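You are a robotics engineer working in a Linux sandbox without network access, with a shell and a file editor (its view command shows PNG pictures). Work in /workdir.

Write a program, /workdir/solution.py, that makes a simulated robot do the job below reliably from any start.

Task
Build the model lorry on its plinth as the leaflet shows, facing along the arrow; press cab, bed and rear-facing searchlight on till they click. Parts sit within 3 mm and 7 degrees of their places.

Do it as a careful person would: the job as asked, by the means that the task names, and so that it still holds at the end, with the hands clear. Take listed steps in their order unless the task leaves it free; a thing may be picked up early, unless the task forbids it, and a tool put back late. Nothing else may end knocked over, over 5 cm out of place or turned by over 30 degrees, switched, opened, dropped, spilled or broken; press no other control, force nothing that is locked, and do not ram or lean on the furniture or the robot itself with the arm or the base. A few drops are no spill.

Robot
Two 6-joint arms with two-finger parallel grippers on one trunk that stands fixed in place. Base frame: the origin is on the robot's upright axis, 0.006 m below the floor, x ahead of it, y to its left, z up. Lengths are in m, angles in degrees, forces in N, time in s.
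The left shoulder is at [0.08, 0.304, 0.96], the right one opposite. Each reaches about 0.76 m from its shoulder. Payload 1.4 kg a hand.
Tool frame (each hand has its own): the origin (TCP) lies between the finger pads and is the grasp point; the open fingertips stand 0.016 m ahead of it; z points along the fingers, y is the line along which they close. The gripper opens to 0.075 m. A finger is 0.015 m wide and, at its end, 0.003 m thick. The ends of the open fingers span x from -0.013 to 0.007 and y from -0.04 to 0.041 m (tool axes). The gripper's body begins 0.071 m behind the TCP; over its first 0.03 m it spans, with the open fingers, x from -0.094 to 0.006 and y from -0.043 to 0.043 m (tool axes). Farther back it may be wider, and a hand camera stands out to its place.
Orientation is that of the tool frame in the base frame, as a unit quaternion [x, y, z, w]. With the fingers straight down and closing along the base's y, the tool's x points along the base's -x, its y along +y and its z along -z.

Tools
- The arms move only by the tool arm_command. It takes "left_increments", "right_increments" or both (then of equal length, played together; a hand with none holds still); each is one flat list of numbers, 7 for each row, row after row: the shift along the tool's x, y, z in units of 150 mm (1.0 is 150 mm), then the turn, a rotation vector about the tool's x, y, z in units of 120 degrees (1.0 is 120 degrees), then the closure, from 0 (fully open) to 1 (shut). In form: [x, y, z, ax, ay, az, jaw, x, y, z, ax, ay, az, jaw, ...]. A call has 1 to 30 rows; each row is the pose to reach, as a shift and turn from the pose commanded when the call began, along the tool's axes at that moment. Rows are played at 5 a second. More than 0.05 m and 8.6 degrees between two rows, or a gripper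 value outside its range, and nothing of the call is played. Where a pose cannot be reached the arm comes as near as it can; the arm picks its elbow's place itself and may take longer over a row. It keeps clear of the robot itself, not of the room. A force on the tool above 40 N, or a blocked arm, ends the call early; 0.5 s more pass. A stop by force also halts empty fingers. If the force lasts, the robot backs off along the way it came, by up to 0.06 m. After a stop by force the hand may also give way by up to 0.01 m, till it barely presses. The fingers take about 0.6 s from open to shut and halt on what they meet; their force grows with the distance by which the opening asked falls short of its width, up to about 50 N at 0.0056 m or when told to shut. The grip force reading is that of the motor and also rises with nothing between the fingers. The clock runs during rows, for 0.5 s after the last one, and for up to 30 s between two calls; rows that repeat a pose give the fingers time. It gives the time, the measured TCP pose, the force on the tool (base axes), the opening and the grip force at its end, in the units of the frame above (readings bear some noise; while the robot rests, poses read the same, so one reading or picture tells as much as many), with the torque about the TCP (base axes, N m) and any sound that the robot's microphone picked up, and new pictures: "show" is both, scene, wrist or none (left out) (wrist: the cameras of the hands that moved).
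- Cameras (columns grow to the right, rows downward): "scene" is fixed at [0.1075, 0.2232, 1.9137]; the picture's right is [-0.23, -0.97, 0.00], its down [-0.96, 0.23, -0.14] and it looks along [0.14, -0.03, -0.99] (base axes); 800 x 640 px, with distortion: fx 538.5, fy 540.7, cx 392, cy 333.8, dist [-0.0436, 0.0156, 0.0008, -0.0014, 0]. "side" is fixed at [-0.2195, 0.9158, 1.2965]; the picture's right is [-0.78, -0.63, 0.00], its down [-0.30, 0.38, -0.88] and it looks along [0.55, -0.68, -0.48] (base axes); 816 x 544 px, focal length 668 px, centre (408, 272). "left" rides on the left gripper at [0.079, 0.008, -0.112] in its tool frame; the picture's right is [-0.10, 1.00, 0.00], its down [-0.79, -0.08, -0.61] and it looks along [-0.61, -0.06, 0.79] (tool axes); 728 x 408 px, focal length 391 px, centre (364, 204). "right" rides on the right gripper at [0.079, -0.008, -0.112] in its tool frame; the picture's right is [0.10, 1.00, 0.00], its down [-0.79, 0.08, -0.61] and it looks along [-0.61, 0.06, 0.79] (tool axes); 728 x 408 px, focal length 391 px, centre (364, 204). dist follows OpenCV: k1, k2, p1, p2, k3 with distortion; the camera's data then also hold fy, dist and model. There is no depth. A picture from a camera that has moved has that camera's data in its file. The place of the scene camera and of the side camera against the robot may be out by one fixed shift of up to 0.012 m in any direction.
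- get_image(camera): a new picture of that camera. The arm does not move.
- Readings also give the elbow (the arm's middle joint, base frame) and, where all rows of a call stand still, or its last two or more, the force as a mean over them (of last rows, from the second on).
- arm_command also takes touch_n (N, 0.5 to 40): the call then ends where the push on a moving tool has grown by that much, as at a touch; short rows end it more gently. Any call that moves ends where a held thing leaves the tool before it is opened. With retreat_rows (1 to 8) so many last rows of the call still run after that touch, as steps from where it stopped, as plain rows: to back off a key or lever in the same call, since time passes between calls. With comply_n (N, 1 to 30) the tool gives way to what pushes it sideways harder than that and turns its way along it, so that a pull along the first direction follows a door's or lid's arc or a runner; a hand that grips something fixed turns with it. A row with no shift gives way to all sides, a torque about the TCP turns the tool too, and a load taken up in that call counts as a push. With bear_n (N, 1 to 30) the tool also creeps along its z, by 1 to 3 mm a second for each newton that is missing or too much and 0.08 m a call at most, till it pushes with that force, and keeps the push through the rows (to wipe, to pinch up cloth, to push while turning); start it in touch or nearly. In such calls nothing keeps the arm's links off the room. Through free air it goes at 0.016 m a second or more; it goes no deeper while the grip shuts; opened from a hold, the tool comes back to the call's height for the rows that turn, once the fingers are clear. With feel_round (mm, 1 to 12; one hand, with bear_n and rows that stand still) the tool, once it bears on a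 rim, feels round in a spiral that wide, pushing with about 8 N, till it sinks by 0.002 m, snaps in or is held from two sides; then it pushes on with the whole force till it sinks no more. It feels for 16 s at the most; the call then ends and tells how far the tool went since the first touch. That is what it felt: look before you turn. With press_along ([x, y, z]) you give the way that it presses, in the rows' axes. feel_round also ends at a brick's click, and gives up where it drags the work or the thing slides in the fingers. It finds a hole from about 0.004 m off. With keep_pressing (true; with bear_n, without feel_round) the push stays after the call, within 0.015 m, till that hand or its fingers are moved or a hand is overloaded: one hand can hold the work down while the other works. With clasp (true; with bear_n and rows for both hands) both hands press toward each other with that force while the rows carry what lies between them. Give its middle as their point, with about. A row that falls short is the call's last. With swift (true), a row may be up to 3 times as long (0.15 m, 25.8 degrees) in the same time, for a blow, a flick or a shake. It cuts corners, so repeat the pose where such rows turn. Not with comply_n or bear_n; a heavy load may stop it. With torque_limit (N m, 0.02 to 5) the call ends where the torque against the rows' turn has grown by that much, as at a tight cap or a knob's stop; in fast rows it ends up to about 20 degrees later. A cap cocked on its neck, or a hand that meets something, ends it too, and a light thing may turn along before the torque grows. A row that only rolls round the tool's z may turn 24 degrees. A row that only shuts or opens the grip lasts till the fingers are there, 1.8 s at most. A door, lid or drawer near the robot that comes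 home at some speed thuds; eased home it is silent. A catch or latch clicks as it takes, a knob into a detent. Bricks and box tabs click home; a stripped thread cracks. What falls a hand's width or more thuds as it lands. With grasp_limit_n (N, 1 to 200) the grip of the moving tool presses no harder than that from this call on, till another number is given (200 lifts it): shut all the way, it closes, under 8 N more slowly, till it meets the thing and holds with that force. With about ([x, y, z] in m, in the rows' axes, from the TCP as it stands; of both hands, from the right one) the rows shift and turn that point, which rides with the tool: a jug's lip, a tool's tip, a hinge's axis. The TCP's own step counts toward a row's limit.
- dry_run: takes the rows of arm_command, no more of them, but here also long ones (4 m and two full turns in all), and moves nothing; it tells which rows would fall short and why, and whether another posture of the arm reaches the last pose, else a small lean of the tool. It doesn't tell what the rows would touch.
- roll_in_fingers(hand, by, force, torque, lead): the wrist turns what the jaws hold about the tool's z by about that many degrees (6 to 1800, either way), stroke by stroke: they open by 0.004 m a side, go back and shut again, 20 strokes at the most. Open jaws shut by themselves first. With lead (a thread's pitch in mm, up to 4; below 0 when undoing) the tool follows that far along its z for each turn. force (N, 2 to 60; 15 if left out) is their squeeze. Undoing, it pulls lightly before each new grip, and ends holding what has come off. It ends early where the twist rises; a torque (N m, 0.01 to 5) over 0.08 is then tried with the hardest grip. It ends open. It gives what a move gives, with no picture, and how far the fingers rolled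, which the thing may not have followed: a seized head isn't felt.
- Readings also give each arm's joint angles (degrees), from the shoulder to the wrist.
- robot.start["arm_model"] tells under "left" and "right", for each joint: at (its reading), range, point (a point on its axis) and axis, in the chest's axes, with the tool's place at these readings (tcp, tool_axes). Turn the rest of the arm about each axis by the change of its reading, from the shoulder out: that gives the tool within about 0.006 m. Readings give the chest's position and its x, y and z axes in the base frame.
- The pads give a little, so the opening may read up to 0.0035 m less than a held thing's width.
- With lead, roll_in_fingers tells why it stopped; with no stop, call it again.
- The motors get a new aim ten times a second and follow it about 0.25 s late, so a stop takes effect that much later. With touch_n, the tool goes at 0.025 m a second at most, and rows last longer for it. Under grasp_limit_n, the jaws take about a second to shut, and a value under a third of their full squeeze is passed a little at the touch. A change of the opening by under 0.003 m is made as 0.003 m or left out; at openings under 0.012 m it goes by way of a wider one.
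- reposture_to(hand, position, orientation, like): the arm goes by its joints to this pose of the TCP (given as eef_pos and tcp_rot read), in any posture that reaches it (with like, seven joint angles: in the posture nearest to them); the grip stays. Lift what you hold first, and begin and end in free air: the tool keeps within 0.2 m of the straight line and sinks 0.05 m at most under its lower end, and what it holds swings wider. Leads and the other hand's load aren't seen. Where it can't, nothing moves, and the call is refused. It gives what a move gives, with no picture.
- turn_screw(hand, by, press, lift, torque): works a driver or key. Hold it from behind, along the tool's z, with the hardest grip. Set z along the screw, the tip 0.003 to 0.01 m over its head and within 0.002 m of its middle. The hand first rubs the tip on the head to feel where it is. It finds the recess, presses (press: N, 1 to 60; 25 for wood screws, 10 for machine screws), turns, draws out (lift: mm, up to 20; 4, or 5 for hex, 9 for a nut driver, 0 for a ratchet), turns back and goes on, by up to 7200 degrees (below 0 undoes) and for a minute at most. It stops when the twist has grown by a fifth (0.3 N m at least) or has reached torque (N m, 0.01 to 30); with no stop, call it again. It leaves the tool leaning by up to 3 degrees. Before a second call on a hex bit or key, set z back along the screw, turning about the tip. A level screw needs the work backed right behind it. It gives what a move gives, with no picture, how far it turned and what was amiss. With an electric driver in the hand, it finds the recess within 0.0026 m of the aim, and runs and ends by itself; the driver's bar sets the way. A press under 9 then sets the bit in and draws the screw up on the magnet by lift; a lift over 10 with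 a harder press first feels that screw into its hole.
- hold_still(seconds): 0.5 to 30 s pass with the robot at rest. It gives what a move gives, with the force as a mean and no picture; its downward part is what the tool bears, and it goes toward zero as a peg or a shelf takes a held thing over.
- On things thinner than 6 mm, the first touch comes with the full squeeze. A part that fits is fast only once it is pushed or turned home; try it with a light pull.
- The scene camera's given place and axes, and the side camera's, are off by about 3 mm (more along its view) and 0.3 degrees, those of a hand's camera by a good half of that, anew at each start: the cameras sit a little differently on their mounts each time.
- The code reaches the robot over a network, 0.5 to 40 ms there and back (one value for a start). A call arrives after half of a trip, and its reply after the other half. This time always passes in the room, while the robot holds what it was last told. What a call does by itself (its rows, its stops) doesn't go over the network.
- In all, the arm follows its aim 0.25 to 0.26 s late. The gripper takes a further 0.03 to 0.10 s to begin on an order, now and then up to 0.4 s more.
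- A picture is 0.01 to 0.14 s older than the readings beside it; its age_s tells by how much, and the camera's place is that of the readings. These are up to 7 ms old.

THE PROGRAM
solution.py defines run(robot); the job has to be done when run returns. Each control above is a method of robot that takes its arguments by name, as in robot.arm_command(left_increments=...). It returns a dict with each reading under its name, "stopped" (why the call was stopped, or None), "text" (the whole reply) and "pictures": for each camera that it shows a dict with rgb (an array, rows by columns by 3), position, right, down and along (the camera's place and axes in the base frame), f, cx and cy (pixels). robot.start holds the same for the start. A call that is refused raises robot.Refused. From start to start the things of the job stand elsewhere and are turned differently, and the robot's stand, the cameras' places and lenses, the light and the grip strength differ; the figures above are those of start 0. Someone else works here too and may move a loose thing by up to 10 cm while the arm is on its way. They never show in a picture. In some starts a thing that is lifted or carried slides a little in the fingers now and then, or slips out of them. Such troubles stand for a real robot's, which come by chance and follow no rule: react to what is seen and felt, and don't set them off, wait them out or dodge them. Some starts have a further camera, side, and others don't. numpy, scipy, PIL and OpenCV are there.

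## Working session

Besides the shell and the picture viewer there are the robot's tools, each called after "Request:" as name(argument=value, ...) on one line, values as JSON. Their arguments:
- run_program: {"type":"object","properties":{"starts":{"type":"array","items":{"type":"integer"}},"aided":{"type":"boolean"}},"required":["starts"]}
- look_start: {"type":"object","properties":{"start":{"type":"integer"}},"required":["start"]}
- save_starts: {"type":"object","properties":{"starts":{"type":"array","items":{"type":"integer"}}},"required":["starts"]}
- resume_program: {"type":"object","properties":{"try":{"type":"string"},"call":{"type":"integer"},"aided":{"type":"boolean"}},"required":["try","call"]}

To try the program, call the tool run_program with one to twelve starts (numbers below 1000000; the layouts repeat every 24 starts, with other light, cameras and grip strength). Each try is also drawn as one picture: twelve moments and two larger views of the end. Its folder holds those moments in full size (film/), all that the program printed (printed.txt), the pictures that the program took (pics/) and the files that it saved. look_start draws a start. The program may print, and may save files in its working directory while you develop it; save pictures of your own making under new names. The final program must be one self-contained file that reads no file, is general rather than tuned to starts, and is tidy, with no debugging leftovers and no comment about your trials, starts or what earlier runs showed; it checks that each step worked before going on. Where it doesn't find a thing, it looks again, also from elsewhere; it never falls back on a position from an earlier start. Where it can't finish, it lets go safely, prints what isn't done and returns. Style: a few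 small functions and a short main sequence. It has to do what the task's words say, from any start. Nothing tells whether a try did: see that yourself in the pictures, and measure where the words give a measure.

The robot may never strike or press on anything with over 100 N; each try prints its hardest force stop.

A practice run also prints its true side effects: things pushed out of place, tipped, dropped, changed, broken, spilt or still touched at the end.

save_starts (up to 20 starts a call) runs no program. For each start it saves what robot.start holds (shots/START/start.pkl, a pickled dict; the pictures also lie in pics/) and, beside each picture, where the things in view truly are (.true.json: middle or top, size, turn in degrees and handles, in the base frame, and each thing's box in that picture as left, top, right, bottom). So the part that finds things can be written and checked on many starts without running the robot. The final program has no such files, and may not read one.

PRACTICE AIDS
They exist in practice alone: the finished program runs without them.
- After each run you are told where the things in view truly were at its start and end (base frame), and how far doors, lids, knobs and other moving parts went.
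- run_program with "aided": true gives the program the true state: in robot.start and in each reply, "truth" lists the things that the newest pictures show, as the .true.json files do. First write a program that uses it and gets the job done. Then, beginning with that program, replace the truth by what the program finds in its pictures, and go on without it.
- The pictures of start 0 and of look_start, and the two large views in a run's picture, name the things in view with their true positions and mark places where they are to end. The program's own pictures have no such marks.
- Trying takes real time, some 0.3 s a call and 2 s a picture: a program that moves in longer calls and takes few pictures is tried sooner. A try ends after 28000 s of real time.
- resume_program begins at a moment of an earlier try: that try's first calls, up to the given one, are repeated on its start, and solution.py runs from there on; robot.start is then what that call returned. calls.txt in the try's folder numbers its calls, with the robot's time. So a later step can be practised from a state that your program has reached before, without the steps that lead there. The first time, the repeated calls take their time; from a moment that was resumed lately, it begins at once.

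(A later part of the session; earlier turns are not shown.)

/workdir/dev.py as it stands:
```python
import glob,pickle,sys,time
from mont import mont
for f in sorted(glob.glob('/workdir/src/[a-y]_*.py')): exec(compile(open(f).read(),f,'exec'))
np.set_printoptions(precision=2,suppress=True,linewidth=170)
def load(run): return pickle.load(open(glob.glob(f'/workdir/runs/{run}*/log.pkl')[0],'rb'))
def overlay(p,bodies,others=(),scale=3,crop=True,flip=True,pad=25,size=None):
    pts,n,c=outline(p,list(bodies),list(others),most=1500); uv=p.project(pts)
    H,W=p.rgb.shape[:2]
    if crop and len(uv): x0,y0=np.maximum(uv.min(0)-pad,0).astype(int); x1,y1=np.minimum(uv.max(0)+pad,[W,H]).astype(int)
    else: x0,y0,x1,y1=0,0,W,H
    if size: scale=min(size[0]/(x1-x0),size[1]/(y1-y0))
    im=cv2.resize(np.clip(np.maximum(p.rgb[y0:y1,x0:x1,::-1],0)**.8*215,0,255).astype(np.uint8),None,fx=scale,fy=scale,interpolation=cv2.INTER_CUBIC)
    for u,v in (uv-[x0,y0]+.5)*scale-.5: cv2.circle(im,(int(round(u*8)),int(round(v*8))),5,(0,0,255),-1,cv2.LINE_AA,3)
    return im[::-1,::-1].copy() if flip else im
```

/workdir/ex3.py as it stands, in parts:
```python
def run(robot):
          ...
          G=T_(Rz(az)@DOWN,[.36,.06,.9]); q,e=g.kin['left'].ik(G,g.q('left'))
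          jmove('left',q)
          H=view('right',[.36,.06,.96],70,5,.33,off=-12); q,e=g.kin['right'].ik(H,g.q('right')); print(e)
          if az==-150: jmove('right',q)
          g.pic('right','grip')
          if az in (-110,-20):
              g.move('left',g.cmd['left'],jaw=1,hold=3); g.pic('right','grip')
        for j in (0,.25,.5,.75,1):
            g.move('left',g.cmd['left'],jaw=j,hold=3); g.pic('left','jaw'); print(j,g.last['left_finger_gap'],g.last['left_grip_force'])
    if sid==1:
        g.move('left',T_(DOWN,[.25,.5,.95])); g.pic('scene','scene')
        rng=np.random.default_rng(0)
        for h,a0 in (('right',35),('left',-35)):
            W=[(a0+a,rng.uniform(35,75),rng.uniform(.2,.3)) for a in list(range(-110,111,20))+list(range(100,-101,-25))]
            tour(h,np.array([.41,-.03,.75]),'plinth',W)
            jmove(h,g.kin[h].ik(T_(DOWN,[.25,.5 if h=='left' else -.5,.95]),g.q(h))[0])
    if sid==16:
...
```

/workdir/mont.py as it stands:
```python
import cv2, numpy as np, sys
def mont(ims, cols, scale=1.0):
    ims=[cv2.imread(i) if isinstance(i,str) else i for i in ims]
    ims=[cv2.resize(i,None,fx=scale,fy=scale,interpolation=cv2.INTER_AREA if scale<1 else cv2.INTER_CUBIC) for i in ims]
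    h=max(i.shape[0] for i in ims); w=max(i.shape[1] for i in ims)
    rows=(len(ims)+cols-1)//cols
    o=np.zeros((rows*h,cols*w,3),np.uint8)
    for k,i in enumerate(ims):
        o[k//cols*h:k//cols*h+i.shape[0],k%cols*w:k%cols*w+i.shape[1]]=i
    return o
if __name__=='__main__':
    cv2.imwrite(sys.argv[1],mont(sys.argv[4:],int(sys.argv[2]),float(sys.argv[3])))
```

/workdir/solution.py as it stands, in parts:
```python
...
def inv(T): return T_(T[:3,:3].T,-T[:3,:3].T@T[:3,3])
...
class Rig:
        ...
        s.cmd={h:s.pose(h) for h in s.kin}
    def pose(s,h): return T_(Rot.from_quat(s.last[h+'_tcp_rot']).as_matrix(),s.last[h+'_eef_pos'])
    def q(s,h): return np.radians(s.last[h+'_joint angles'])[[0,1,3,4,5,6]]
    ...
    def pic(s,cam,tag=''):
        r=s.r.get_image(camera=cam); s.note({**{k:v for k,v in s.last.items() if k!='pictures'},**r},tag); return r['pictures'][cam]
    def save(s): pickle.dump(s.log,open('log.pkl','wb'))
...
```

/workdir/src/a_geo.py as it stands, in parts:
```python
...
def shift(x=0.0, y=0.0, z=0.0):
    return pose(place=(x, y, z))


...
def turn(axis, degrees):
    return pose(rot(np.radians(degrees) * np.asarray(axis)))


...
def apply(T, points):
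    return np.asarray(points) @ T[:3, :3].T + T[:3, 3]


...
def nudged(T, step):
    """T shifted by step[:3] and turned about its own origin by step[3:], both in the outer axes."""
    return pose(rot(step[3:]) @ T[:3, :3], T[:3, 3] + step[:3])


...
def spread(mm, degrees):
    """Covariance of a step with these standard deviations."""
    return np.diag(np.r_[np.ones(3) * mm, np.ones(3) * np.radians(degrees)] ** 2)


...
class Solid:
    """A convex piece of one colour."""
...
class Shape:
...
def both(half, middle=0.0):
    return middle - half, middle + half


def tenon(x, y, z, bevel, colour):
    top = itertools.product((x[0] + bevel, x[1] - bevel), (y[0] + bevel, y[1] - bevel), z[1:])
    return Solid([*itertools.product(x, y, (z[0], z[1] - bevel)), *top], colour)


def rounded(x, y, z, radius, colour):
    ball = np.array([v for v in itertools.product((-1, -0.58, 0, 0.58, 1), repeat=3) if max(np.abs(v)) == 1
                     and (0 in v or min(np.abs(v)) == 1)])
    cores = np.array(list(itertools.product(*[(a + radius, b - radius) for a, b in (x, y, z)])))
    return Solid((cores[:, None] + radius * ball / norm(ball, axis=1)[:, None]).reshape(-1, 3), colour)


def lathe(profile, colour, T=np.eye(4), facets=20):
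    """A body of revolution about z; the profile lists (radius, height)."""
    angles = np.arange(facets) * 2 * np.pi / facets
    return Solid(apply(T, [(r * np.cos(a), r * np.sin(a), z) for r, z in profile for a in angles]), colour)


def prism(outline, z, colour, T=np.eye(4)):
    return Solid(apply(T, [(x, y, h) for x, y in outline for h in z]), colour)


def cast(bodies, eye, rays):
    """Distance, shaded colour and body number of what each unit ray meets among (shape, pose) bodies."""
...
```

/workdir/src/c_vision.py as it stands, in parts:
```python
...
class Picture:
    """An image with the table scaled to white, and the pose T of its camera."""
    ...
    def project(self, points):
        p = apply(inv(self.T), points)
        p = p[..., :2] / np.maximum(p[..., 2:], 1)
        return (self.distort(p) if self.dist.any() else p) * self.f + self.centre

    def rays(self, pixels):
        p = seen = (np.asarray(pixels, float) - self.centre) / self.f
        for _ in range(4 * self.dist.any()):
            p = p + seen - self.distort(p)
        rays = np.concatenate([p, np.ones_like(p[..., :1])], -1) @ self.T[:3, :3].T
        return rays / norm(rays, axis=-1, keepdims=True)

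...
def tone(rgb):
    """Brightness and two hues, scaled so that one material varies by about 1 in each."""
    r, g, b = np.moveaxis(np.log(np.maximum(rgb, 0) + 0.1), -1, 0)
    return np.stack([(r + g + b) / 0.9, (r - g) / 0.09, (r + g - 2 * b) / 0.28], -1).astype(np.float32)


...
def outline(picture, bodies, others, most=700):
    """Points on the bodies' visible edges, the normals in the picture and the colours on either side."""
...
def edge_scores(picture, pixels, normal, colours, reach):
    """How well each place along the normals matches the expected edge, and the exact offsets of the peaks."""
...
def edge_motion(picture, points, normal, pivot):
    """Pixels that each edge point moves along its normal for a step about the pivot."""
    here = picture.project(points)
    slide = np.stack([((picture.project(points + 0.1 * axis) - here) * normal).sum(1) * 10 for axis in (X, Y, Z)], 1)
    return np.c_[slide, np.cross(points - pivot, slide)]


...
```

View /workdir/v/a.png

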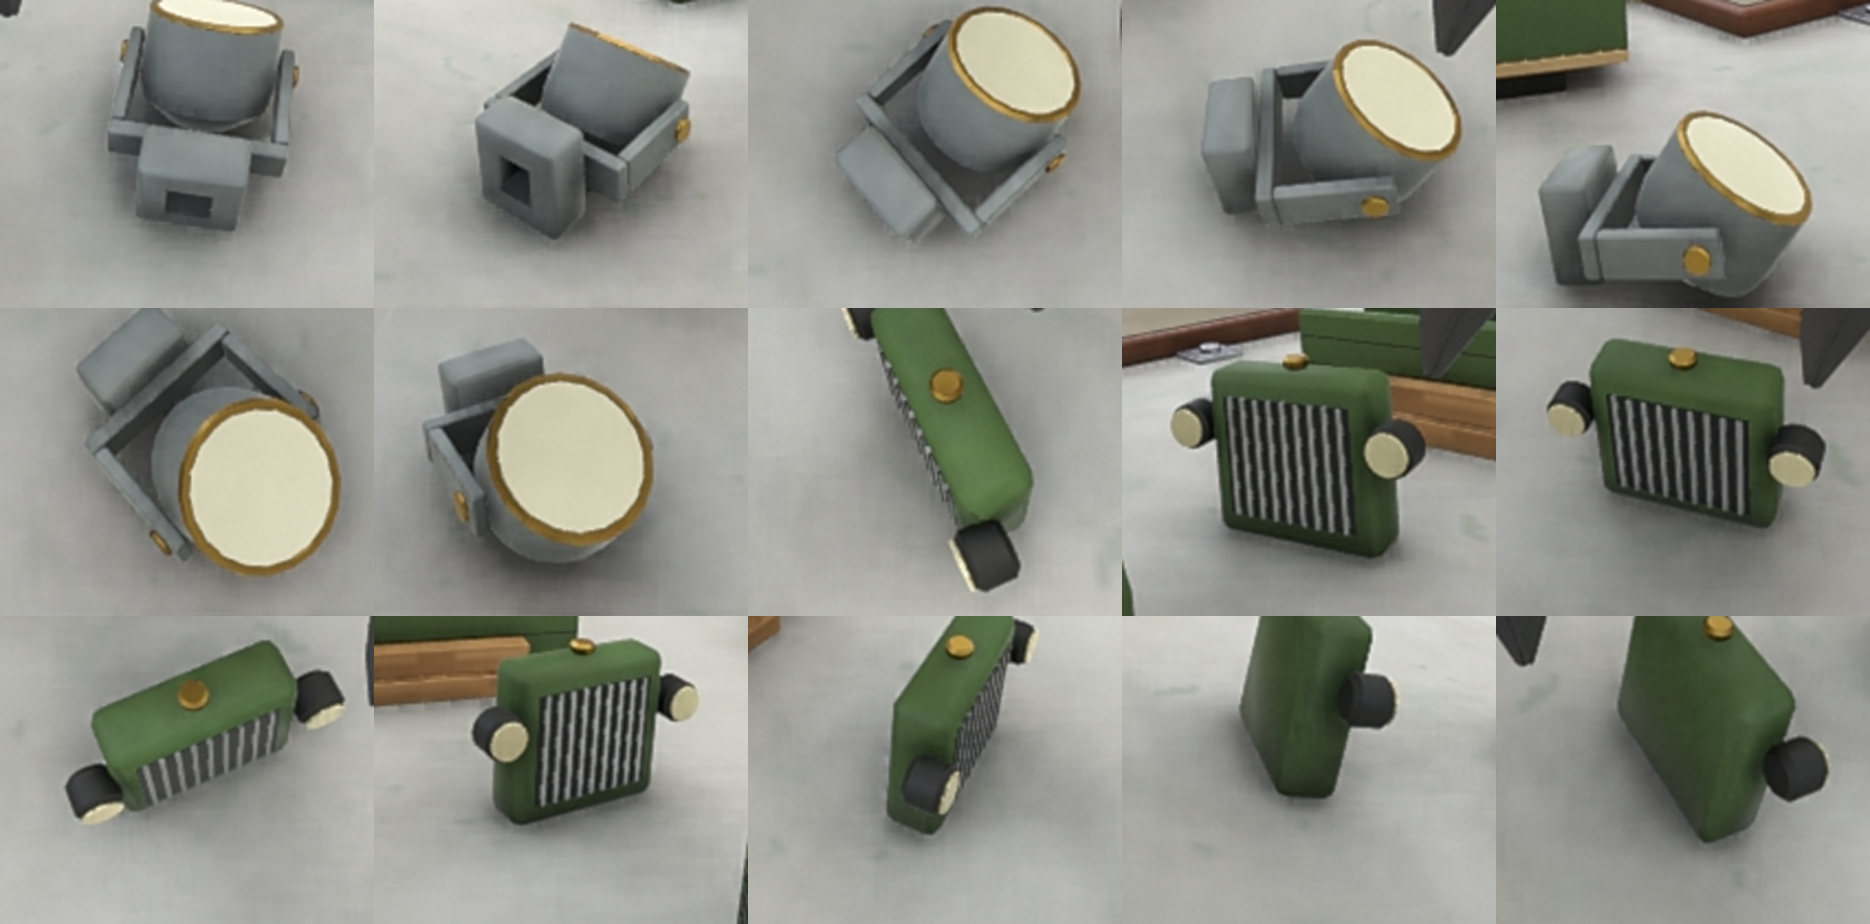

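View /workdir/v/b.png

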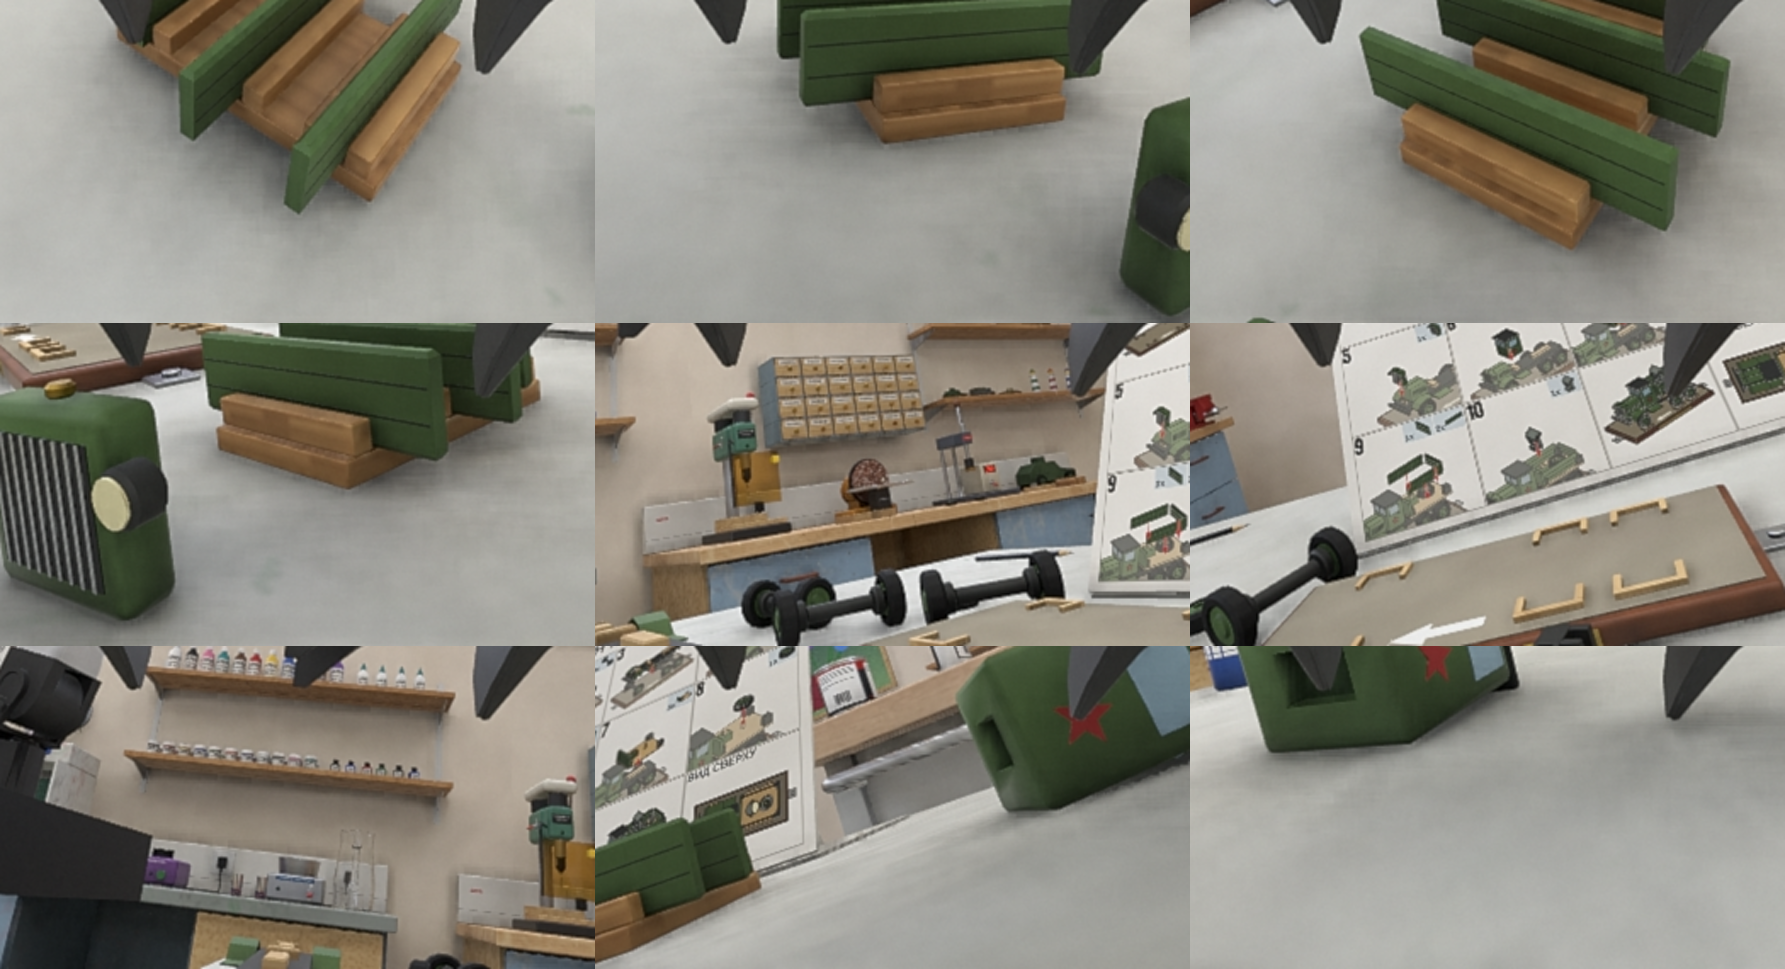

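```bash
cd /workdir
cat > src/b_parts.py <<'E'
TABLE = np.array([0.92, 0.92, 0.92])
GREEN, WOOD, BLACK, IRON = (0.42, 0.56, 0.35), (1.08, 0.9, 0.68), (0.24, 0.24, 0.24), (0.33, 0.33, 0.32)
FELT, BROWN, OAK, GREY = (0.76, 0.72, 0.65), (0.6, 0.4, 0.33), (0.82, 0.6, 0.4), (0.68, 0.72, 0.72)
WHITE, CREAM, BRASS, GLASS, RED = (1.2, 1.2, 1.2), (1.15, 1.13, 0.98), (0.9, 0.7, 0.35), (0.95, 1.08, 1.2), (0.9, 0.3, 0.28)
E
cat > pm.py <<'E'
from dev import *
import json,os
D=json.load(open('dims.json')) if os.path.exists('dims.json') else {}
USED=[]
class P:
    def __init__(s,n): s.n=n
    def __call__(s,k,v=None):
        k=s.n+'.'+k
        if k not in D: D[k]=v
        if k not in USED: USED.append(k)
        return D[k]
def plinth():
    V=P('plinth'); h=V('h',12)
    S=[rounded(both(V('L',139)),both(V('W',67)),(-h,-.2),V('r',2),BROWN),box(both(V('fl',135)),both(V('fw',63)),(-.2,0),FELT)]
    for x in (V('x1',80),V('x2',-37),V('x1')-165):
        for s in (1,-1):
            S+=[box(both(V('cl',17),x),(s*V('cy0',50.5),s*V('cy1',54.5)),(0,V('ch',3)),WOOD)]
            S+=[box((x+k*V('cx0',13),x+k*V('cx1',17)),(s*V('cy2',35),s*V('cy0')),(0,V('ch2',3)),WOOD) for k in (1,-1)]
    y=V('ay',41.5)
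    S+=[box((V('a0',-5),V('a1',25)),both(V('aw',4.5),y),(0,.1),WHITE),prism([(V('a1'),y-V('ah',10)),(V('a1'),y+V('ah')),(V('a2',47),y)],(0,.1),WHITE)]
    S+=[box((s*139,s*V('tab',161)),both(V('tw',12)),(-h,2-h),(.8,.8,.84)) for s in (1,-1)]
    return Shape(S)
def axle():
    V=P('axle'); S=[lathe([(V('r',6),-V('c0',27)),(V('r'),V('c0'))],IRON,turn(X,90))]
    for s in (1,-1):
        T=turn(X,90*s); a,b,c,R=V('t0',34),48,V('tc',3),V('R',21)
        S+=[lathe([(V('cr',10),V('c0')),(V('cr'),a)],IRON,T),lathe([(V('R2',19),a),(R,a+c),(R,b-c),(V('R2'),b)],BLACK,T),lathe([(V('hr',12),b),(V('hr'),b+.1)],GREEN,T)]
    return Shape(S)
def chassis():
    V=P('chassis'); t=V('t',12); w=V('w',25); h=V('h',8); b=V('b',1.5)
    S=[box((V('x0',-108.5),V('x1',119)),both(w),(-t,0),IRON),box((V('x1'),V('x2',125.5)),both(V('bw',40)),(V('bz0',-10),V('bz1',-3)),IRON)]
    for n,x,l,ww in (('bed',-53.5,31,9),('cab',V('cabx',33),9,15),('bon',81,13,8),('rad',V('radx',112.5),3.5,12)):
        S+=[tenon(both(V(n+'l',l),x),both(V(n+'w',ww)),(0,h),b,WOOD)]
    arc=[(V('f%dx'%i,x),V('f%dz'%i,z)) for i,(x,z) in enumerate([(14,-9),(50,-9),(63,4),(80,8),(97,3),(108,-9)])]
    for s in (1,-1):
        for i,(p,q) in enumerate(zip(arc,arc[1:])):
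            S+=[Solid([(x,s*y,z-d) for x,z in (p,q) for y in (w if i==0 else V('fy0',26),V('fy1',50)) for d in (0,1.5)],GREEN)]
        for x in (80,-37,-85):
            S+=[box((x+V('kx',0)+k*V('k0',6.5),x+V('kx')+k*V('k1',12.5)),(s*V('ky0',15),s*V('ky1',24)),(-V('kz',26),-t),BLACK) for k in (1,-1)]
    return Shape(S)
def bonnet():
    V=P('bonnet'); w=V('w',20);h=V('h',35.5)
    S=[rounded(both(23.5),both(w),(0,h),V('r',4),GREEN),box((V('s0',-21),V('s1',21)),both(V('sw',.8)),(h,h+.4),IRON)]
    for s in (1,-1): S+=[box(both(V('lw',.9),V('lx',0)+V('ls',4.5)*k),(s*w,s*(w+.2)),(V('l0',9),V('l1',23)),BLACK) for k in range(-3,4)]
    return Shape(S)
def radiator():
    V=P('rad'); t=V('t',7.5);h=V('h',38)
    S=[rounded(both(t),both(V('w',21)),(0,h),V('r',3),GREEN),lathe([(V('cr',3),h),(V('cr'),V('ch',40))],BRASS,shift(V('cx',0)),12),
       box((t,t+.3),both(V('gw',15)),(V('g0',4),V('g1',33)),(.5,.5,.5))]
    for s in (1,-1):
        T=shift(0,s*26,V('lz',26))@turn(Y,90)
        S+=[lathe([(V('lr',5),V('l0',1)),(V('lr'),V('l1',9))],BLACK,T,12),lathe([(V('er',4.3),V('l1')),(V('er'),V('l1')+.5)],CREAM,T,12)]
    return Shape(S)
def cab():
    V=P('cab'); l=V('l',23);w=V('w',28);h=V('h',62)
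    S=[rounded(both(l),both(w),(0,h+1),V('r',3),GREEN),rounded((V('r0',-24),V('r1',27)),both(V('rw',29.5)),(h,66),V('rr',1.5),IRON),
       box((V('s0',-10),V('s1',10)),both(V('sw',16)),(-.1,0),(.15,.25,.12))]
    for s in (1,-1):
        S+=[box((V('w0',-10),V('w1',18)),(s*w,s*(w+.2)),(V('wz0',38),V('wz1',57)),GLASS),box((l,l+.2),(s*V('f0',2),s*V('f1',24)),(V('fz0',40),V('fz1',57)),GLASS)]
        T=shift(V('sx',2),s*w,V('sz',20))@turn(X,90)
        S+=[prism([(0,V('sr',9)),(-2.9,0),(2.9,0)],both(.2),RED,T@turn(Z,72*k)) for k in range(5)]
    return Shape(S)
def bed():
    V=P('bed'); f=V('f',15);w=V('w',47);x0=-59.5;x1=59.5;hb=V('hb',54); px=V('px',28);ph=V('ph',31); k=V('k',33)
    S=[box((x0,x1),both(w),(V('f0',10),f),WOOD),box((hb,x1),both(w),(f,50),GREEN),box((V('u0',-38),V('u1',38)),both(V('uw',16)),(0,V('f0')),BLACK),
       box(both(V('pw',12),px),both(V('pw')),(f,ph),GREEN),tenon(both(V('tw',5),px),both(V('tw')),(ph,V('th',39)),1.2,WOOD),
       lathe([(V('gr',3.5),f),(V('gr'),V('gh',35)-2),(V('gr')-1.2,V('gh'))],WOOD,shift(V('gx',-18)),12)]
    for s in (1,-1):
        for a,b in ((V('y0',33.5),V('y1',36.5)),(V('y2',43.5),V('y3',46.5))):
            S+=[box((V('fx',48),hb),(s*a,s*b),(f,V('k2',33)),BLACK),box((V('x2',-49),V('rx',-41)),(s*a,s*b),(f,k),BLACK)]
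        S+=[box((x0,V('x3',-47)),(s*V('y4',35),s*V('y3')),(f,k),BLACK)]
        S+=[box(x,(s*V('y5',28),s*V('y4')),(f,k),BLACK) for x in ((x0,V('x1',-56.5)),(V('x2'),V('x4',-46)))]
    return Shape(S)
def light():
    V=P('light'); b=V('b',12);bh=V('bh',12);yw=V('yw',20);yi=V('yi',17);t=V('t',6);pz=V('pz',40)
    T=shift(V('dx',0),0,V('dz',40))@turn(Y,-V('ang',65)); r=V('dr',16); d1=V('d1',13)
    S=[rounded(both(b),both(b),(0,bh),V('r',2),GREY),box(both(t),both(yw),(V('y0',13),V('y1',16)),GREY),
       lathe([(V('dr0',14),V('d0',-13)),(V('dr1',16),V('d0')+V('dc',3)),(r,d1)],GREY,T),lathe([(16,d1),(16,d1+V('rim',1))],BRASS,T),lathe([(V('lr',14),d1),(V('lr'),d1+V('rim')+.2)],CREAM,T),
       box(both(V('s',6)),both(V('s')),(-.1,0),IRON)]
    for s in (1,-1):
        S+=[box(both(t),(s*yi,s*yw),(V('y1'),V('y2',44)),GREY),lathe([(3,yw),(3,yw+1)],BRASS,shift(0,0,pz)@turn(X,90*s),12)]
    return Shape(S)
def spare():
    V=P('spare'); c=V('c',3)
    return Shape([lathe([(V('R2',19),0),(21,c),(21,14-c),(V('R2'),14)],BLACK),lathe([(V('hr',12),-.1),(V('hr'),14.1)],GREEN),lathe([(V('o',4.5),-.2),(V('o'),14.2)],(.1,.12,.1),facets=12)])
def block():
    V=P('block'); S=[box(both(V('l',30)),both(V('w',50)),(0,V('h',8)),OAK)]
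    for k,l in ((-1,50),(0,50),(1,33.5)):
        S+=[box(both(V('l')),(36*k+s*V('r0',3.2),36*k+s*V('r1',11)),(V('h'),V('rh',17)),OAK) for s in (1,-1)]
        S+=[box(both(l),both(V('t',2.5),36*k),(8,V('top',36)),GREEN)]
    return Shape(S)
E
cat > ba.py <<'E'
from pm import *
from scipy.spatial import cKDTree
def masked(l):
    h=list(l['pictures'])[0]; return Picture(l['pictures'][h]),h
def fingers(gap):
    S=[]
    for s in (1,-1):
        S+=[Solid([(x,s*(gap/2+y),z) for x,y,z in [(6,-3,19),(-7,-3,19),(6,6,19),(-7,6,19),(9,-3,-60),(-94,-3,-60),(9,28,-60),(-94,28,-60)]],BLACK)]
    return Shape(S+[box((-94,8),both(50),(-85,-55),BLACK)])
def tool(l,h): return pose(Rotation.from_quat(l[h+'_tcp_rot']).as_matrix(),1000*np.array(l[h+'_eef_pos']))
def render(p,bodies,box_,st):
    u,v=np.meshgrid(np.arange(box_[0],box_[2],st)+(st-1)/2,np.arange(box_[1],box_[3],st)+(st-1)/2)
    d,c,w=cast(bodies,p.eye,p.rays(np.c_[u.ravel(),v.ravel()])); return c.reshape(*u.shape,3),w.reshape(u.shape)
def coarse(p,shape,T,others,rad=72,st=4):
    H,W=p.rgb.shape[:2]
    im=tone(cv2.resize(p.rgb,None,fx=1/st,fy=1/st,interpolation=cv2.INTER_AREA)); free=render(p,others,(0,0,W,H),st)[1]<0
    best=(-1e9,)
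    for roll in (-5,0,5):
        T2=nudged(T,np.r_[0,0,0,p.T[:3,2]*np.radians(roll)])
        c,w=render(p,[(shape,T2)],(-rad,-rad,W+rad,H+rad),st); t=tone(c); bg=tone(TABLE)
        m=(w>=0).astype(np.float32); f=free.astype(np.float32)
        sc=2*cv2.matchTemplate((t-bg),(im-bg)*f[...,None],cv2.TM_CCORR)-cv2.matchTemplate(((t-bg)**2).sum(-1),f,cv2.TM_CCORR)
        j,i=np.unravel_index(sc.argmax(),sc.shape)
        if sc.max()>best[0]: best=(sc.max(),T2,np.array([rad-i*st,rad-j*st]))
    _,T,d=best; c=apply(T,shape.hull.centre); uv=np.clip(p.project(c),0,[W,H]); a,b=p.rays([uv,uv+d])
    return shift(*p.eye)@pose(rot(np.cross(a,b)))@shift(*-p.eye)@T
def init(build,logs,place):
    sh=build(); out=[]
    for l in logs:
        p,h=masked(l); oth=[(fingers(l[h+'_finger_gap']*1000),tool(l,h))]
        T=coarse(p,sh,place(l),oth); C=shift(*sh.hull.centre)
        f=Fit(p,[(sh,inv(C))],T@C,spread(5,4),oth,(14,10,8,4)); out.append(dict(p=p,T=f.T@inv(C),oth=oth,l=l,h=h,score=f.score))
    print('init',np.array([o['score'] for o in out])); return out
def adjust(build,views,reaches=(7,6,5,4,3,3),fixed=(),sig=1.5):
    USED.clear(); build(); keys=[k for k in USED if k.split('.')[1] not in fixed]; v0=np.array([D[k] for k in keys],float)
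    for reach in reaches:
        sh=build(); dE=[]
        for k in keys:
            D[k]+=.02; s2=build(); D[k]-=.02
            dE.append(np.concatenate([(b.points[cKDTree(b.points).query(a.edges)[1]]-a.edges)/.02 for a,b in zip(sh.solids,s2.solids)]))
        dE=np.array(dE); dE[np.abs(dE)>8]=0; n=len(keys); H=np.eye(n)/sig**2; g=(v0-[D[k] for k in keys])/sig**2; res=[]
        for v in views:
            p=v['p']; C=shift(*sh.hull.centre); f=Fit(p,[(sh,inv(C))],v['T']@C,spread(3,2),v['oth'],(reach+2,3)); T=v['T']=f.T@inv(C); v['score']=f.score; v['fit']=f
            if f.score<.3: continue
            pts,nr,col=outline(p,[(sh,T)],v['oth']); sc,off=edge_scores(p,p.project(pts),nr,col,reach); J=edge_motion(p,pts,nr,T[:3,3])
            vote=sc/(1+(off/(reach/2.5))**2)**2; b=vote.argmax(1); r=np.arange(len(b)); w=vote[r,b]; e=off[r,b]
            q=apply(inv(T),pts); A=sh.edges[:,0];B=sh.edges[:,1]-A
            t=np.clip((q@B.T-(A*B).sum(1))/(B*B).sum(1),0,1); d2=(q*q).sum(1)[:,None]-2*q@A.T+(A*A).sum(1)-2*t*(q@B.T-(A*B).sum(1))+t*t*(B*B).sum(1)
            k=d2.argmin(1); t=t[r,k]; dp=dE[:,k,0]*(1-t)[:,None]+dE[:,k,1]*t[:,None]
            K=np.einsum('pnc,nc->np',dp,J[:,:3]@T[:3,:3]); Hjj=np.linalg.inv((J.T*w)@J+1e-3*np.eye(6)); Hkj=(K.T*w)@J
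            H+=(K.T*w)@K-Hkj@Hjj@Hkj.T; g+=(K.T*w)@e-Hkj@Hjj@((J.T*w)@e); res.append(np.sqrt((w*e*e).sum()/w.sum()))
        for k,d in zip(keys,np.linalg.solve(H,g)): D[k]=float(D[k]+d)
    sd=np.sqrt(np.diag(np.linalg.inv(H)))
    print('rms %.2f'%np.mean(res),'scores',np.array([v['score'] for v in views])); print(' '.join('%s=%.2f%s'%(k.split('.')[1],D[k],'?' if s>.3 else '') for k,s in zip(keys,sd)))
    json.dump(D,open('dims.json','w'))
def sheet(build,views,size=(460,330)): sh=build(); return [overlay(v['p'],[(sh,v['T'])],v['oth'],size=size,pad=10) for v in views]
def logs(run,*tags): return [l for l in load(run) if l.get('pictures') and l['tag'] in tags]
def truth(name,local,i=0):
    def f(l):
        t=[t for t in l['truth'] if t['name']==name][i]; return shift(*np.array(t['centre'])*1000)@turn(Z,t['yaw'])@local
    return f
E
python3 - <<'E'
from ba import *
t=time.time()
V1=init(plinth,logs('005_start1/','plinth')[::2] if 0 else [l for l in pickle.load(open('runs/005_start1/log.pkl','rb')) if l['tag']=='plinth'][::2],lambda l:shift(410,-31,749)@turn(Z,94))
V1+=init(plinth,logs('004','plinth'),lambda l:shift(425,205,758)@turn(Z,105))
adjust(plinth,V1); print(time.time()-t)
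V2=init(chassis,logs('004','chassis')+logs('005_start9','chassis'),truth('lorry chassis',turn(Z,180)@shift(-8,0,9.5))); adjust(chassis,V2)
cv2.imwrite('v/a.png',mont(sheet(plinth,V1[-4:-2],(900,420))+sheet(chassis,[V2[i] for i in (3,11)],(900,420)),2))
E
```

```text
init [0.4  0.82 0.8  0.77 0.77 0.79 0.8  0.78 0.36 0.77 0.44 0.83 0.39 0.76 0.41 0.45 0.76 0.83 0.83]
init [0.4  0.81 0.77 0.77 0.78]
rms 0.25 scores [0.43 0.9  0.85 0.86 0.84 0.86 0.91 0.83 0.73 0.84 0.47 0.89 0.45 0.79 0.78 0.46 0.82 0.87 0.91 0.48 0.9  0.84 0.87 0.85]
h=8.56 L=140.79 W=68.34 r=4.20 fl=134.88 fw=62.42 x1=78.48 x2=-38.24 cl=16.78 cy0=50.39 cy1=54.19 ch=3.09 cx0=12.98 cx1=16.79 cy2=35.38 ch2=3.11 ay=41.80 a0=-5.04 a1=24.87 aw=4.71 ah=8.51 a2=47.28? tab=159.76? tw=15.40
10.21573805809021
init [0.54 0.62 0.53 0.51 0.6  0.58 0.57 0.49 0.6  0.49 0.51 0.4 ]
rms 0.27 scores [0.83 0.89 0.81 0.86 0.88 0.86 0.84 0.88 0.91 0.74 0.74 0.58]
t=12.77 w=24.96 h=8.52 b=1.53 x0=-107.33 x1=123.97 x2=129.35 bw=39.95 bz0=-11.45 bz1=-5.07 cabx=33.15 radx=112.62 bedl=30.26 bedw=8.05 cabl=8.04 cabw=14.11 bonl=12.08 bonw=7.04 radl=2.51 radw=11.09 f0x=16.96 f0z=-7.77 f1x=53.20 f1z=-7.68 f2x=66.06 f2z=4.12 f3x=83.18 f3z=9.25 f4x=101.80 f4z=5.27 f5x=111.60 f5z=-5.96 fy1=50.32 fy0=25.26 kx=3.14 k0=6.88? k1=13.45 ky0=14.99? ky1=25.75 kz=24.81
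```

View /workdir/v/a.png

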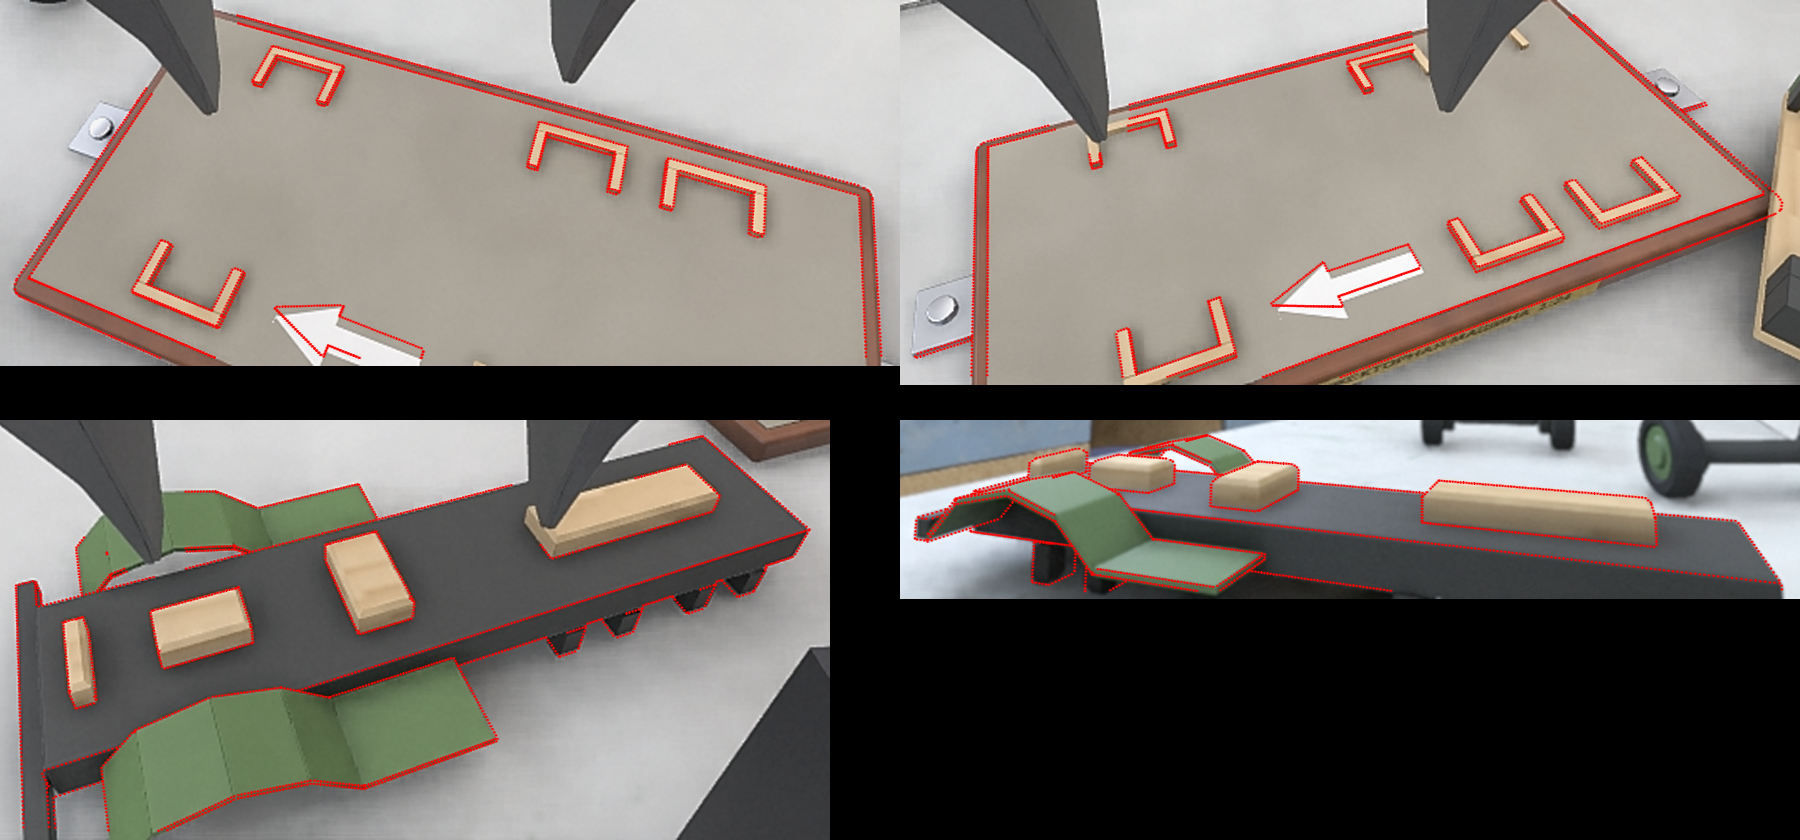

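```bash
cd /workdir; sed -i "s/V('x1')-165/V('x1')-164/; s/('bed',-53.5,31,9)/('bed',-58,31,9)/; s/('bon',81,13,8)/('bon',76,13,8)/; s/for x in (80,-37,-85)/for x in (78,-38,-86)/" pm.py; sed -i "s|glob.glob(f'/workdir/runs/{run}\*/log.pkl')\[0\]|sorted(glob.glob(f'/workdir/runs/{run}*/log.pkl'),key=len)[0]|" dev.py; python3 - <<'E'
from ba import *
D.update({'plinth.h':12,'plinth.r':3,'plinth.ay':44.5,'plinth.ah':10,'plinth.L':140,'plinth.W':68,'plinth.fl':134,'plinth.fw':62,'plinth.x1':78,'plinth.x2':-38,'plinth.tw':12})
for k in 'x0 x1 x2 cabx radx f0x f1x f2x f3x f4x f5x'.split(): D['chassis.'+k]-=4.8
D['chassis.kx']=0
V1=init(plinth,logs('005_start1','plinth')[::2],lambda l:shift(410,-31,749)@turn(Z,94))
V1+=init(plinth,logs('004','plinth'),lambda l:shift(425,205,758)@turn(Z,105))
adjust(plinth,[v for v in V1 if v['score']>.6])
V2=init(chassis,logs('004','chassis')+logs('005_start9','chassis'),truth('lorry chassis',turn(Z,180)@shift(-6,0,8.5))); adjust(chassis,V2)
ims=[]
V=init(axle,logs('004','axle'),lambda l:shift(452,456,767)@turn(Z,127)); adjust(axle,V); ims+=sheet(axle,V[1:3])
V=init(bonnet,logs('005_start2','bonnet')[:4]+logs('004','bonnet')[:1],truth('lorry bonnet',shift(0,0,-18))); adjust(bonnet,V); ims+=sheet(bonnet,V[1:3])
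V=init(radiator,logs('005_start2','rad'),truth('model radiator',turn(Z,180)@shift(0,0,-20))); adjust(radiator,V); ims+=sheet(radiator,V[3:5])
V=init(light,logs('005_start2','light'),truth('searchlight',turn(Z,180)@turn(Y,82)@shift(0,0,-29))); ims+=sheet(light,V[2:5])
V=init(cab,logs('004','cab'),truth('lorry cab',turn(Z,180)@turn(Y,86)@shift(0,0,-33))); ims+=sheet(cab,[V[0],V[3],V[5]])
cv2.imwrite('v/a.png',mont(ims,4))
E
```

```text
init [0.46 0.94 0.89 0.91 0.91 0.82 0.96 0.89 0.46 0.89 0.49 0.9  0.44 0.82 0.84 0.45 0.89 0.94 0.93]
init [0.5  0.97 0.88 0.96 0.91]
rms 0.21 scores [0.96 0.92 0.93 0.91 0.91 0.97 0.9  0.92 0.94 0.87 0.9  0.91 0.95 0.97 0.98 0.91 0.97 0.92]
h=12.72? L=139.74 W=67.70 r=3.94 fl=134.06 fw=62.04 x1=78.01 x2=-38.01 cl=16.69 cy0=50.08 cy1=53.89 ch=3.10 cx0=12.89 cx1=16.71 cy2=35.16 ch2=3.14 ay=44.00 a0=-5.01 a1=24.74 aw=4.14 ah=10.19 a2=45.24 tab=160.65? tw=12.47
init [0.82 0.89 0.81 0.86 0.87 0.86 0.84 0.88 0.91 0.74 0.75 0.58]
rms 0.27 scores [0.82 0.89 0.82 0.86 0.87 0.86 0.84 0.88 0.91 0.75 0.75 0.58]
t=12.74 w=24.88 h=8.49 b=1.48 x0=-111.61 x1=118.98 x2=124.33 bw=39.87 bz0=-11.56 bz1=-5.12 cabx=28.35 radx=107.58 bedl=30.13 bedw=8.02 cabl=8.01 cabw=14.07 bonl=12.04 bonw=7.01 radl=2.50 radw=11.05 f0x=12.22 f0z=-7.74 f1x=48.52 f1z=-7.61 f2x=61.27 f2z=4.20 f3x=78.57 f3z=9.27 f4x=97.06 f4z=5.08 f5x=106.57 f5z=-5.90 fy1=50.17 fy0=25.17 kx=0.04 k0=6.36? k1=13.58 ky0=14.66? ky1=25.70 kz=24.56
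init [0.86 0.78 0.7  0.75 0.75]
rms 0.19 scores [0.85 0.79 0.82 0.81 0.81]
r=5.81 c0=26.45 t0=34.31 tc=2.54 R=20.51 cr=9.36 R2=18.15 hr=13.85
init [0.72 0.57 0.61 0.79 0.69]
rms 0.19 scores [0.82 0.83 0.89 0.84 0.75]
w=19.94 h=35.68 r=5.20 s0=-22.01 s1=22.01 sw=0.82 lw=0.81 lx=0.12 ls=5.02 l0=11.38? l1=25.60?
init [0.57 0.52 0.56 0.63 0.58 0.69 0.61 0.71]
rms 0.37 scores [0.84 0.73 0.78 0.76 0.75 0.87 0.77 0.79]
t=7.09 h=40.02 w=21.10 r=3.18 cr=2.59 ch=42.72 cx=-0.07 gw=14.98 g0=5.32 g1=33.76 lz=25.78 lr=5.09 l0=1.29 l1=9.83 er=4.92
init [0.4  0.41 0.5  0.54 0.08 0.57 0.45]
init [0.68 0.52 0.74 0.53 0.45 0.66]
```

View /workdir/v/a.png

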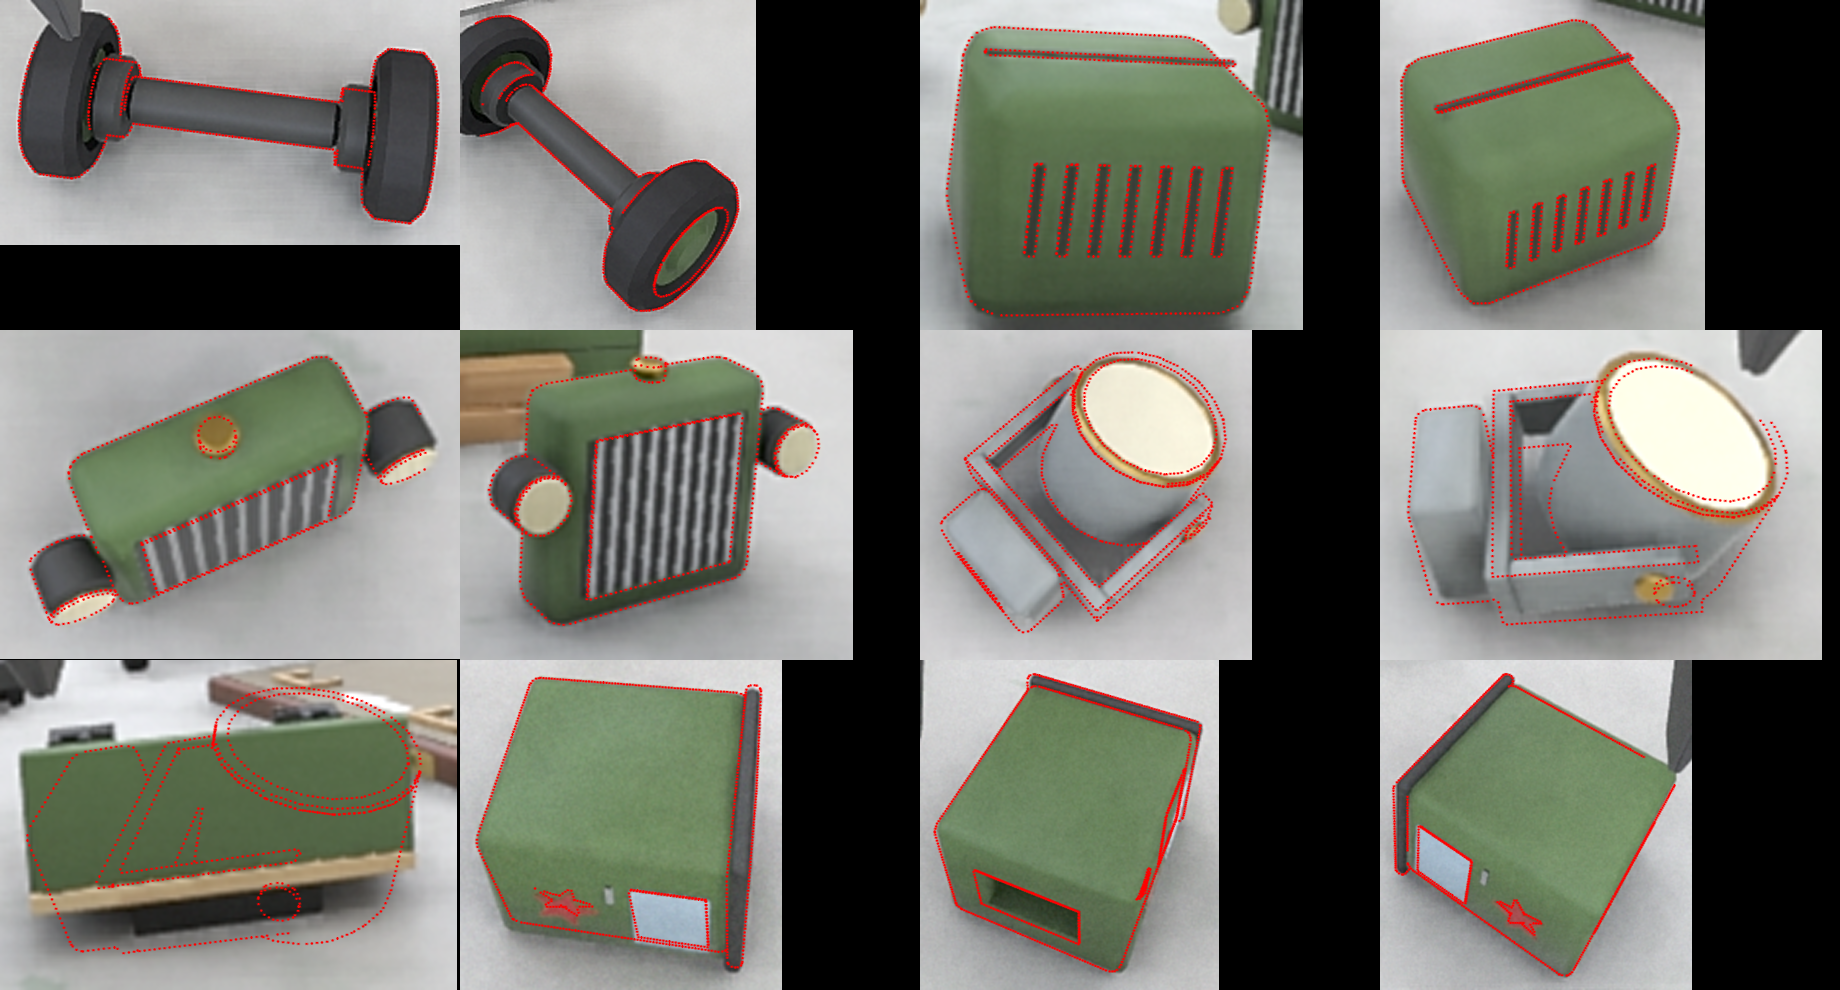

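```bash
cd /workdir; sed -i "s/V('t0',34),48,/V('t0',34),49,/" pm.py; python3 - <<'E'
from ba import *
for k in D:
    if k.startswith('axle.'): D[k]*=49/48
ims=[]
D.update({'light.b':11,'light.pz':37,'light.dz':37,'light.ang':60,'light.y0':12.5,'light.dr':15.5,'light.dr1':15.5,'light.t':5,'cab.s0':-8.5,'cab.s1':8.5,'cab.sw':14.5})
V=init(light,logs('005_start2','light')+logs('004','light'),truth('searchlight',turn(Z,180)@turn(Y,82)@shift(0,0,-29))); adjust(light,V,(9,8,7,6,5,4,4,3,3)); ims+=sheet(light,[V[1],V[3],V[5]])
V=init(cab,logs('004','cab'),truth('lorry cab',turn(Z,180)@turn(Y,86)@shift(0,0,-33))); adjust(cab,V,(9,8,7,6,5,4,4,3,3)); ims+=sheet(cab,[V[0],V[3]])
V=init(spare,[logs('004','chassis')[i] for i in (4,5,7)],truth('spare wheel',shift(0,0,-7))); adjust(spare,V); ims+=sheet(spare,V[1:2])
V=init(block,logs('005_start2','block'),lambda l:shift(563,-256,740)@turn(Z,-75)); adjust(block,V); ims+=sheet(block,V[0:3:2])
V=init(bed,logs('004','bed'),truth('lorry bed',turn(Z,180)@shift(0,0,-25))); adjust(bed,V,(12,12,10,9,8,7,6,5,4,4,3,3),sig=3); 
cv2.imwrite('v/a.png',np.vstack([mont(ims+[np.zeros((1,460,3),np.uint8)],4)[:660],mont(sheet(bed,V[2:4],(920,600))+[np.zeros((1,920,3),np.uint8)],2)[:600]]))
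E
```

```text
init [0.56 0.44 0.39 0.62 0.08 0.66 0.37 0.57 0.66]
rms 0.36 scores [0.7  0.76 0.68 0.83 0.06 0.76 0.74 0.7  0.65]
b=11.19 bh=11.36 yw=19.57 yi=16.65 t=4.29 pz=35.79 dx=1.00? dz=35.02? ang=51.14? dr=15.98 d1=13.72? r=1.58 y0=11.67 y1=14.90 dr0=14.00? d0=-15.74? dr1=15.00 dc=0.26? rim=0.09 lr=13.95 s=4.81 y2=40.12
init [0.69 0.52 0.74 0.55 0.47 0.63]
rms 0.16 scores [0.81 0.73 0.99 0.7  0.62 0.78]
l=23.02 w=29.05 h=61.22 r=3.11 r0=-24.13 r1=27.07? rw=29.49 rr=2.19 s0=-7.86? s1=8.39? sw=14.17 w0=-10.16? w1=16.67? wz0=37.91 wz1=57.31 f0=2.00? f1=24.00? fz0=40.00? fz1=57.00? sx=2.98? sz=19.94 sr=10.50?
init [0.   0.94 0.88]
rms 0.41 scores [0.   0.93 0.89]
c=2.96? R2=19.44 hr=11.94 o=4.76
init [0.65 0.72 0.71 0.72 0.64]
rms 0.36 scores [0.71 0.78 0.79 0.69 0.68]
l=29.92 w=49.92 h=6.17 r0=3.46 r1=10.81 rh=15.49 t=2.56 top=33.58
init [0.5  0.37 0.4  0.46 0.56 0.55]
rms 0.32 scores [0.73 0.63 0.61 0.69 0.76 0.79]
f=16.73 w=47.25 hb=53.85 px=23.52 ph=32.14 k=32.58 f0=7.47? u0=-38.00? u1=38.00? uw=16.00? pw=11.90 tw=5.00 th=40.58 gr=4.04 gh=35.00? gx=-18.69 y0=34.42 y1=37.05 y2=43.40 y3=47.00 fx=45.79 k2=32.17 x2=-50.99 rx=-40.61 x3=-48.48 y4=34.36 x1=-57.20 x4=-48.57 y5=26.42
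```

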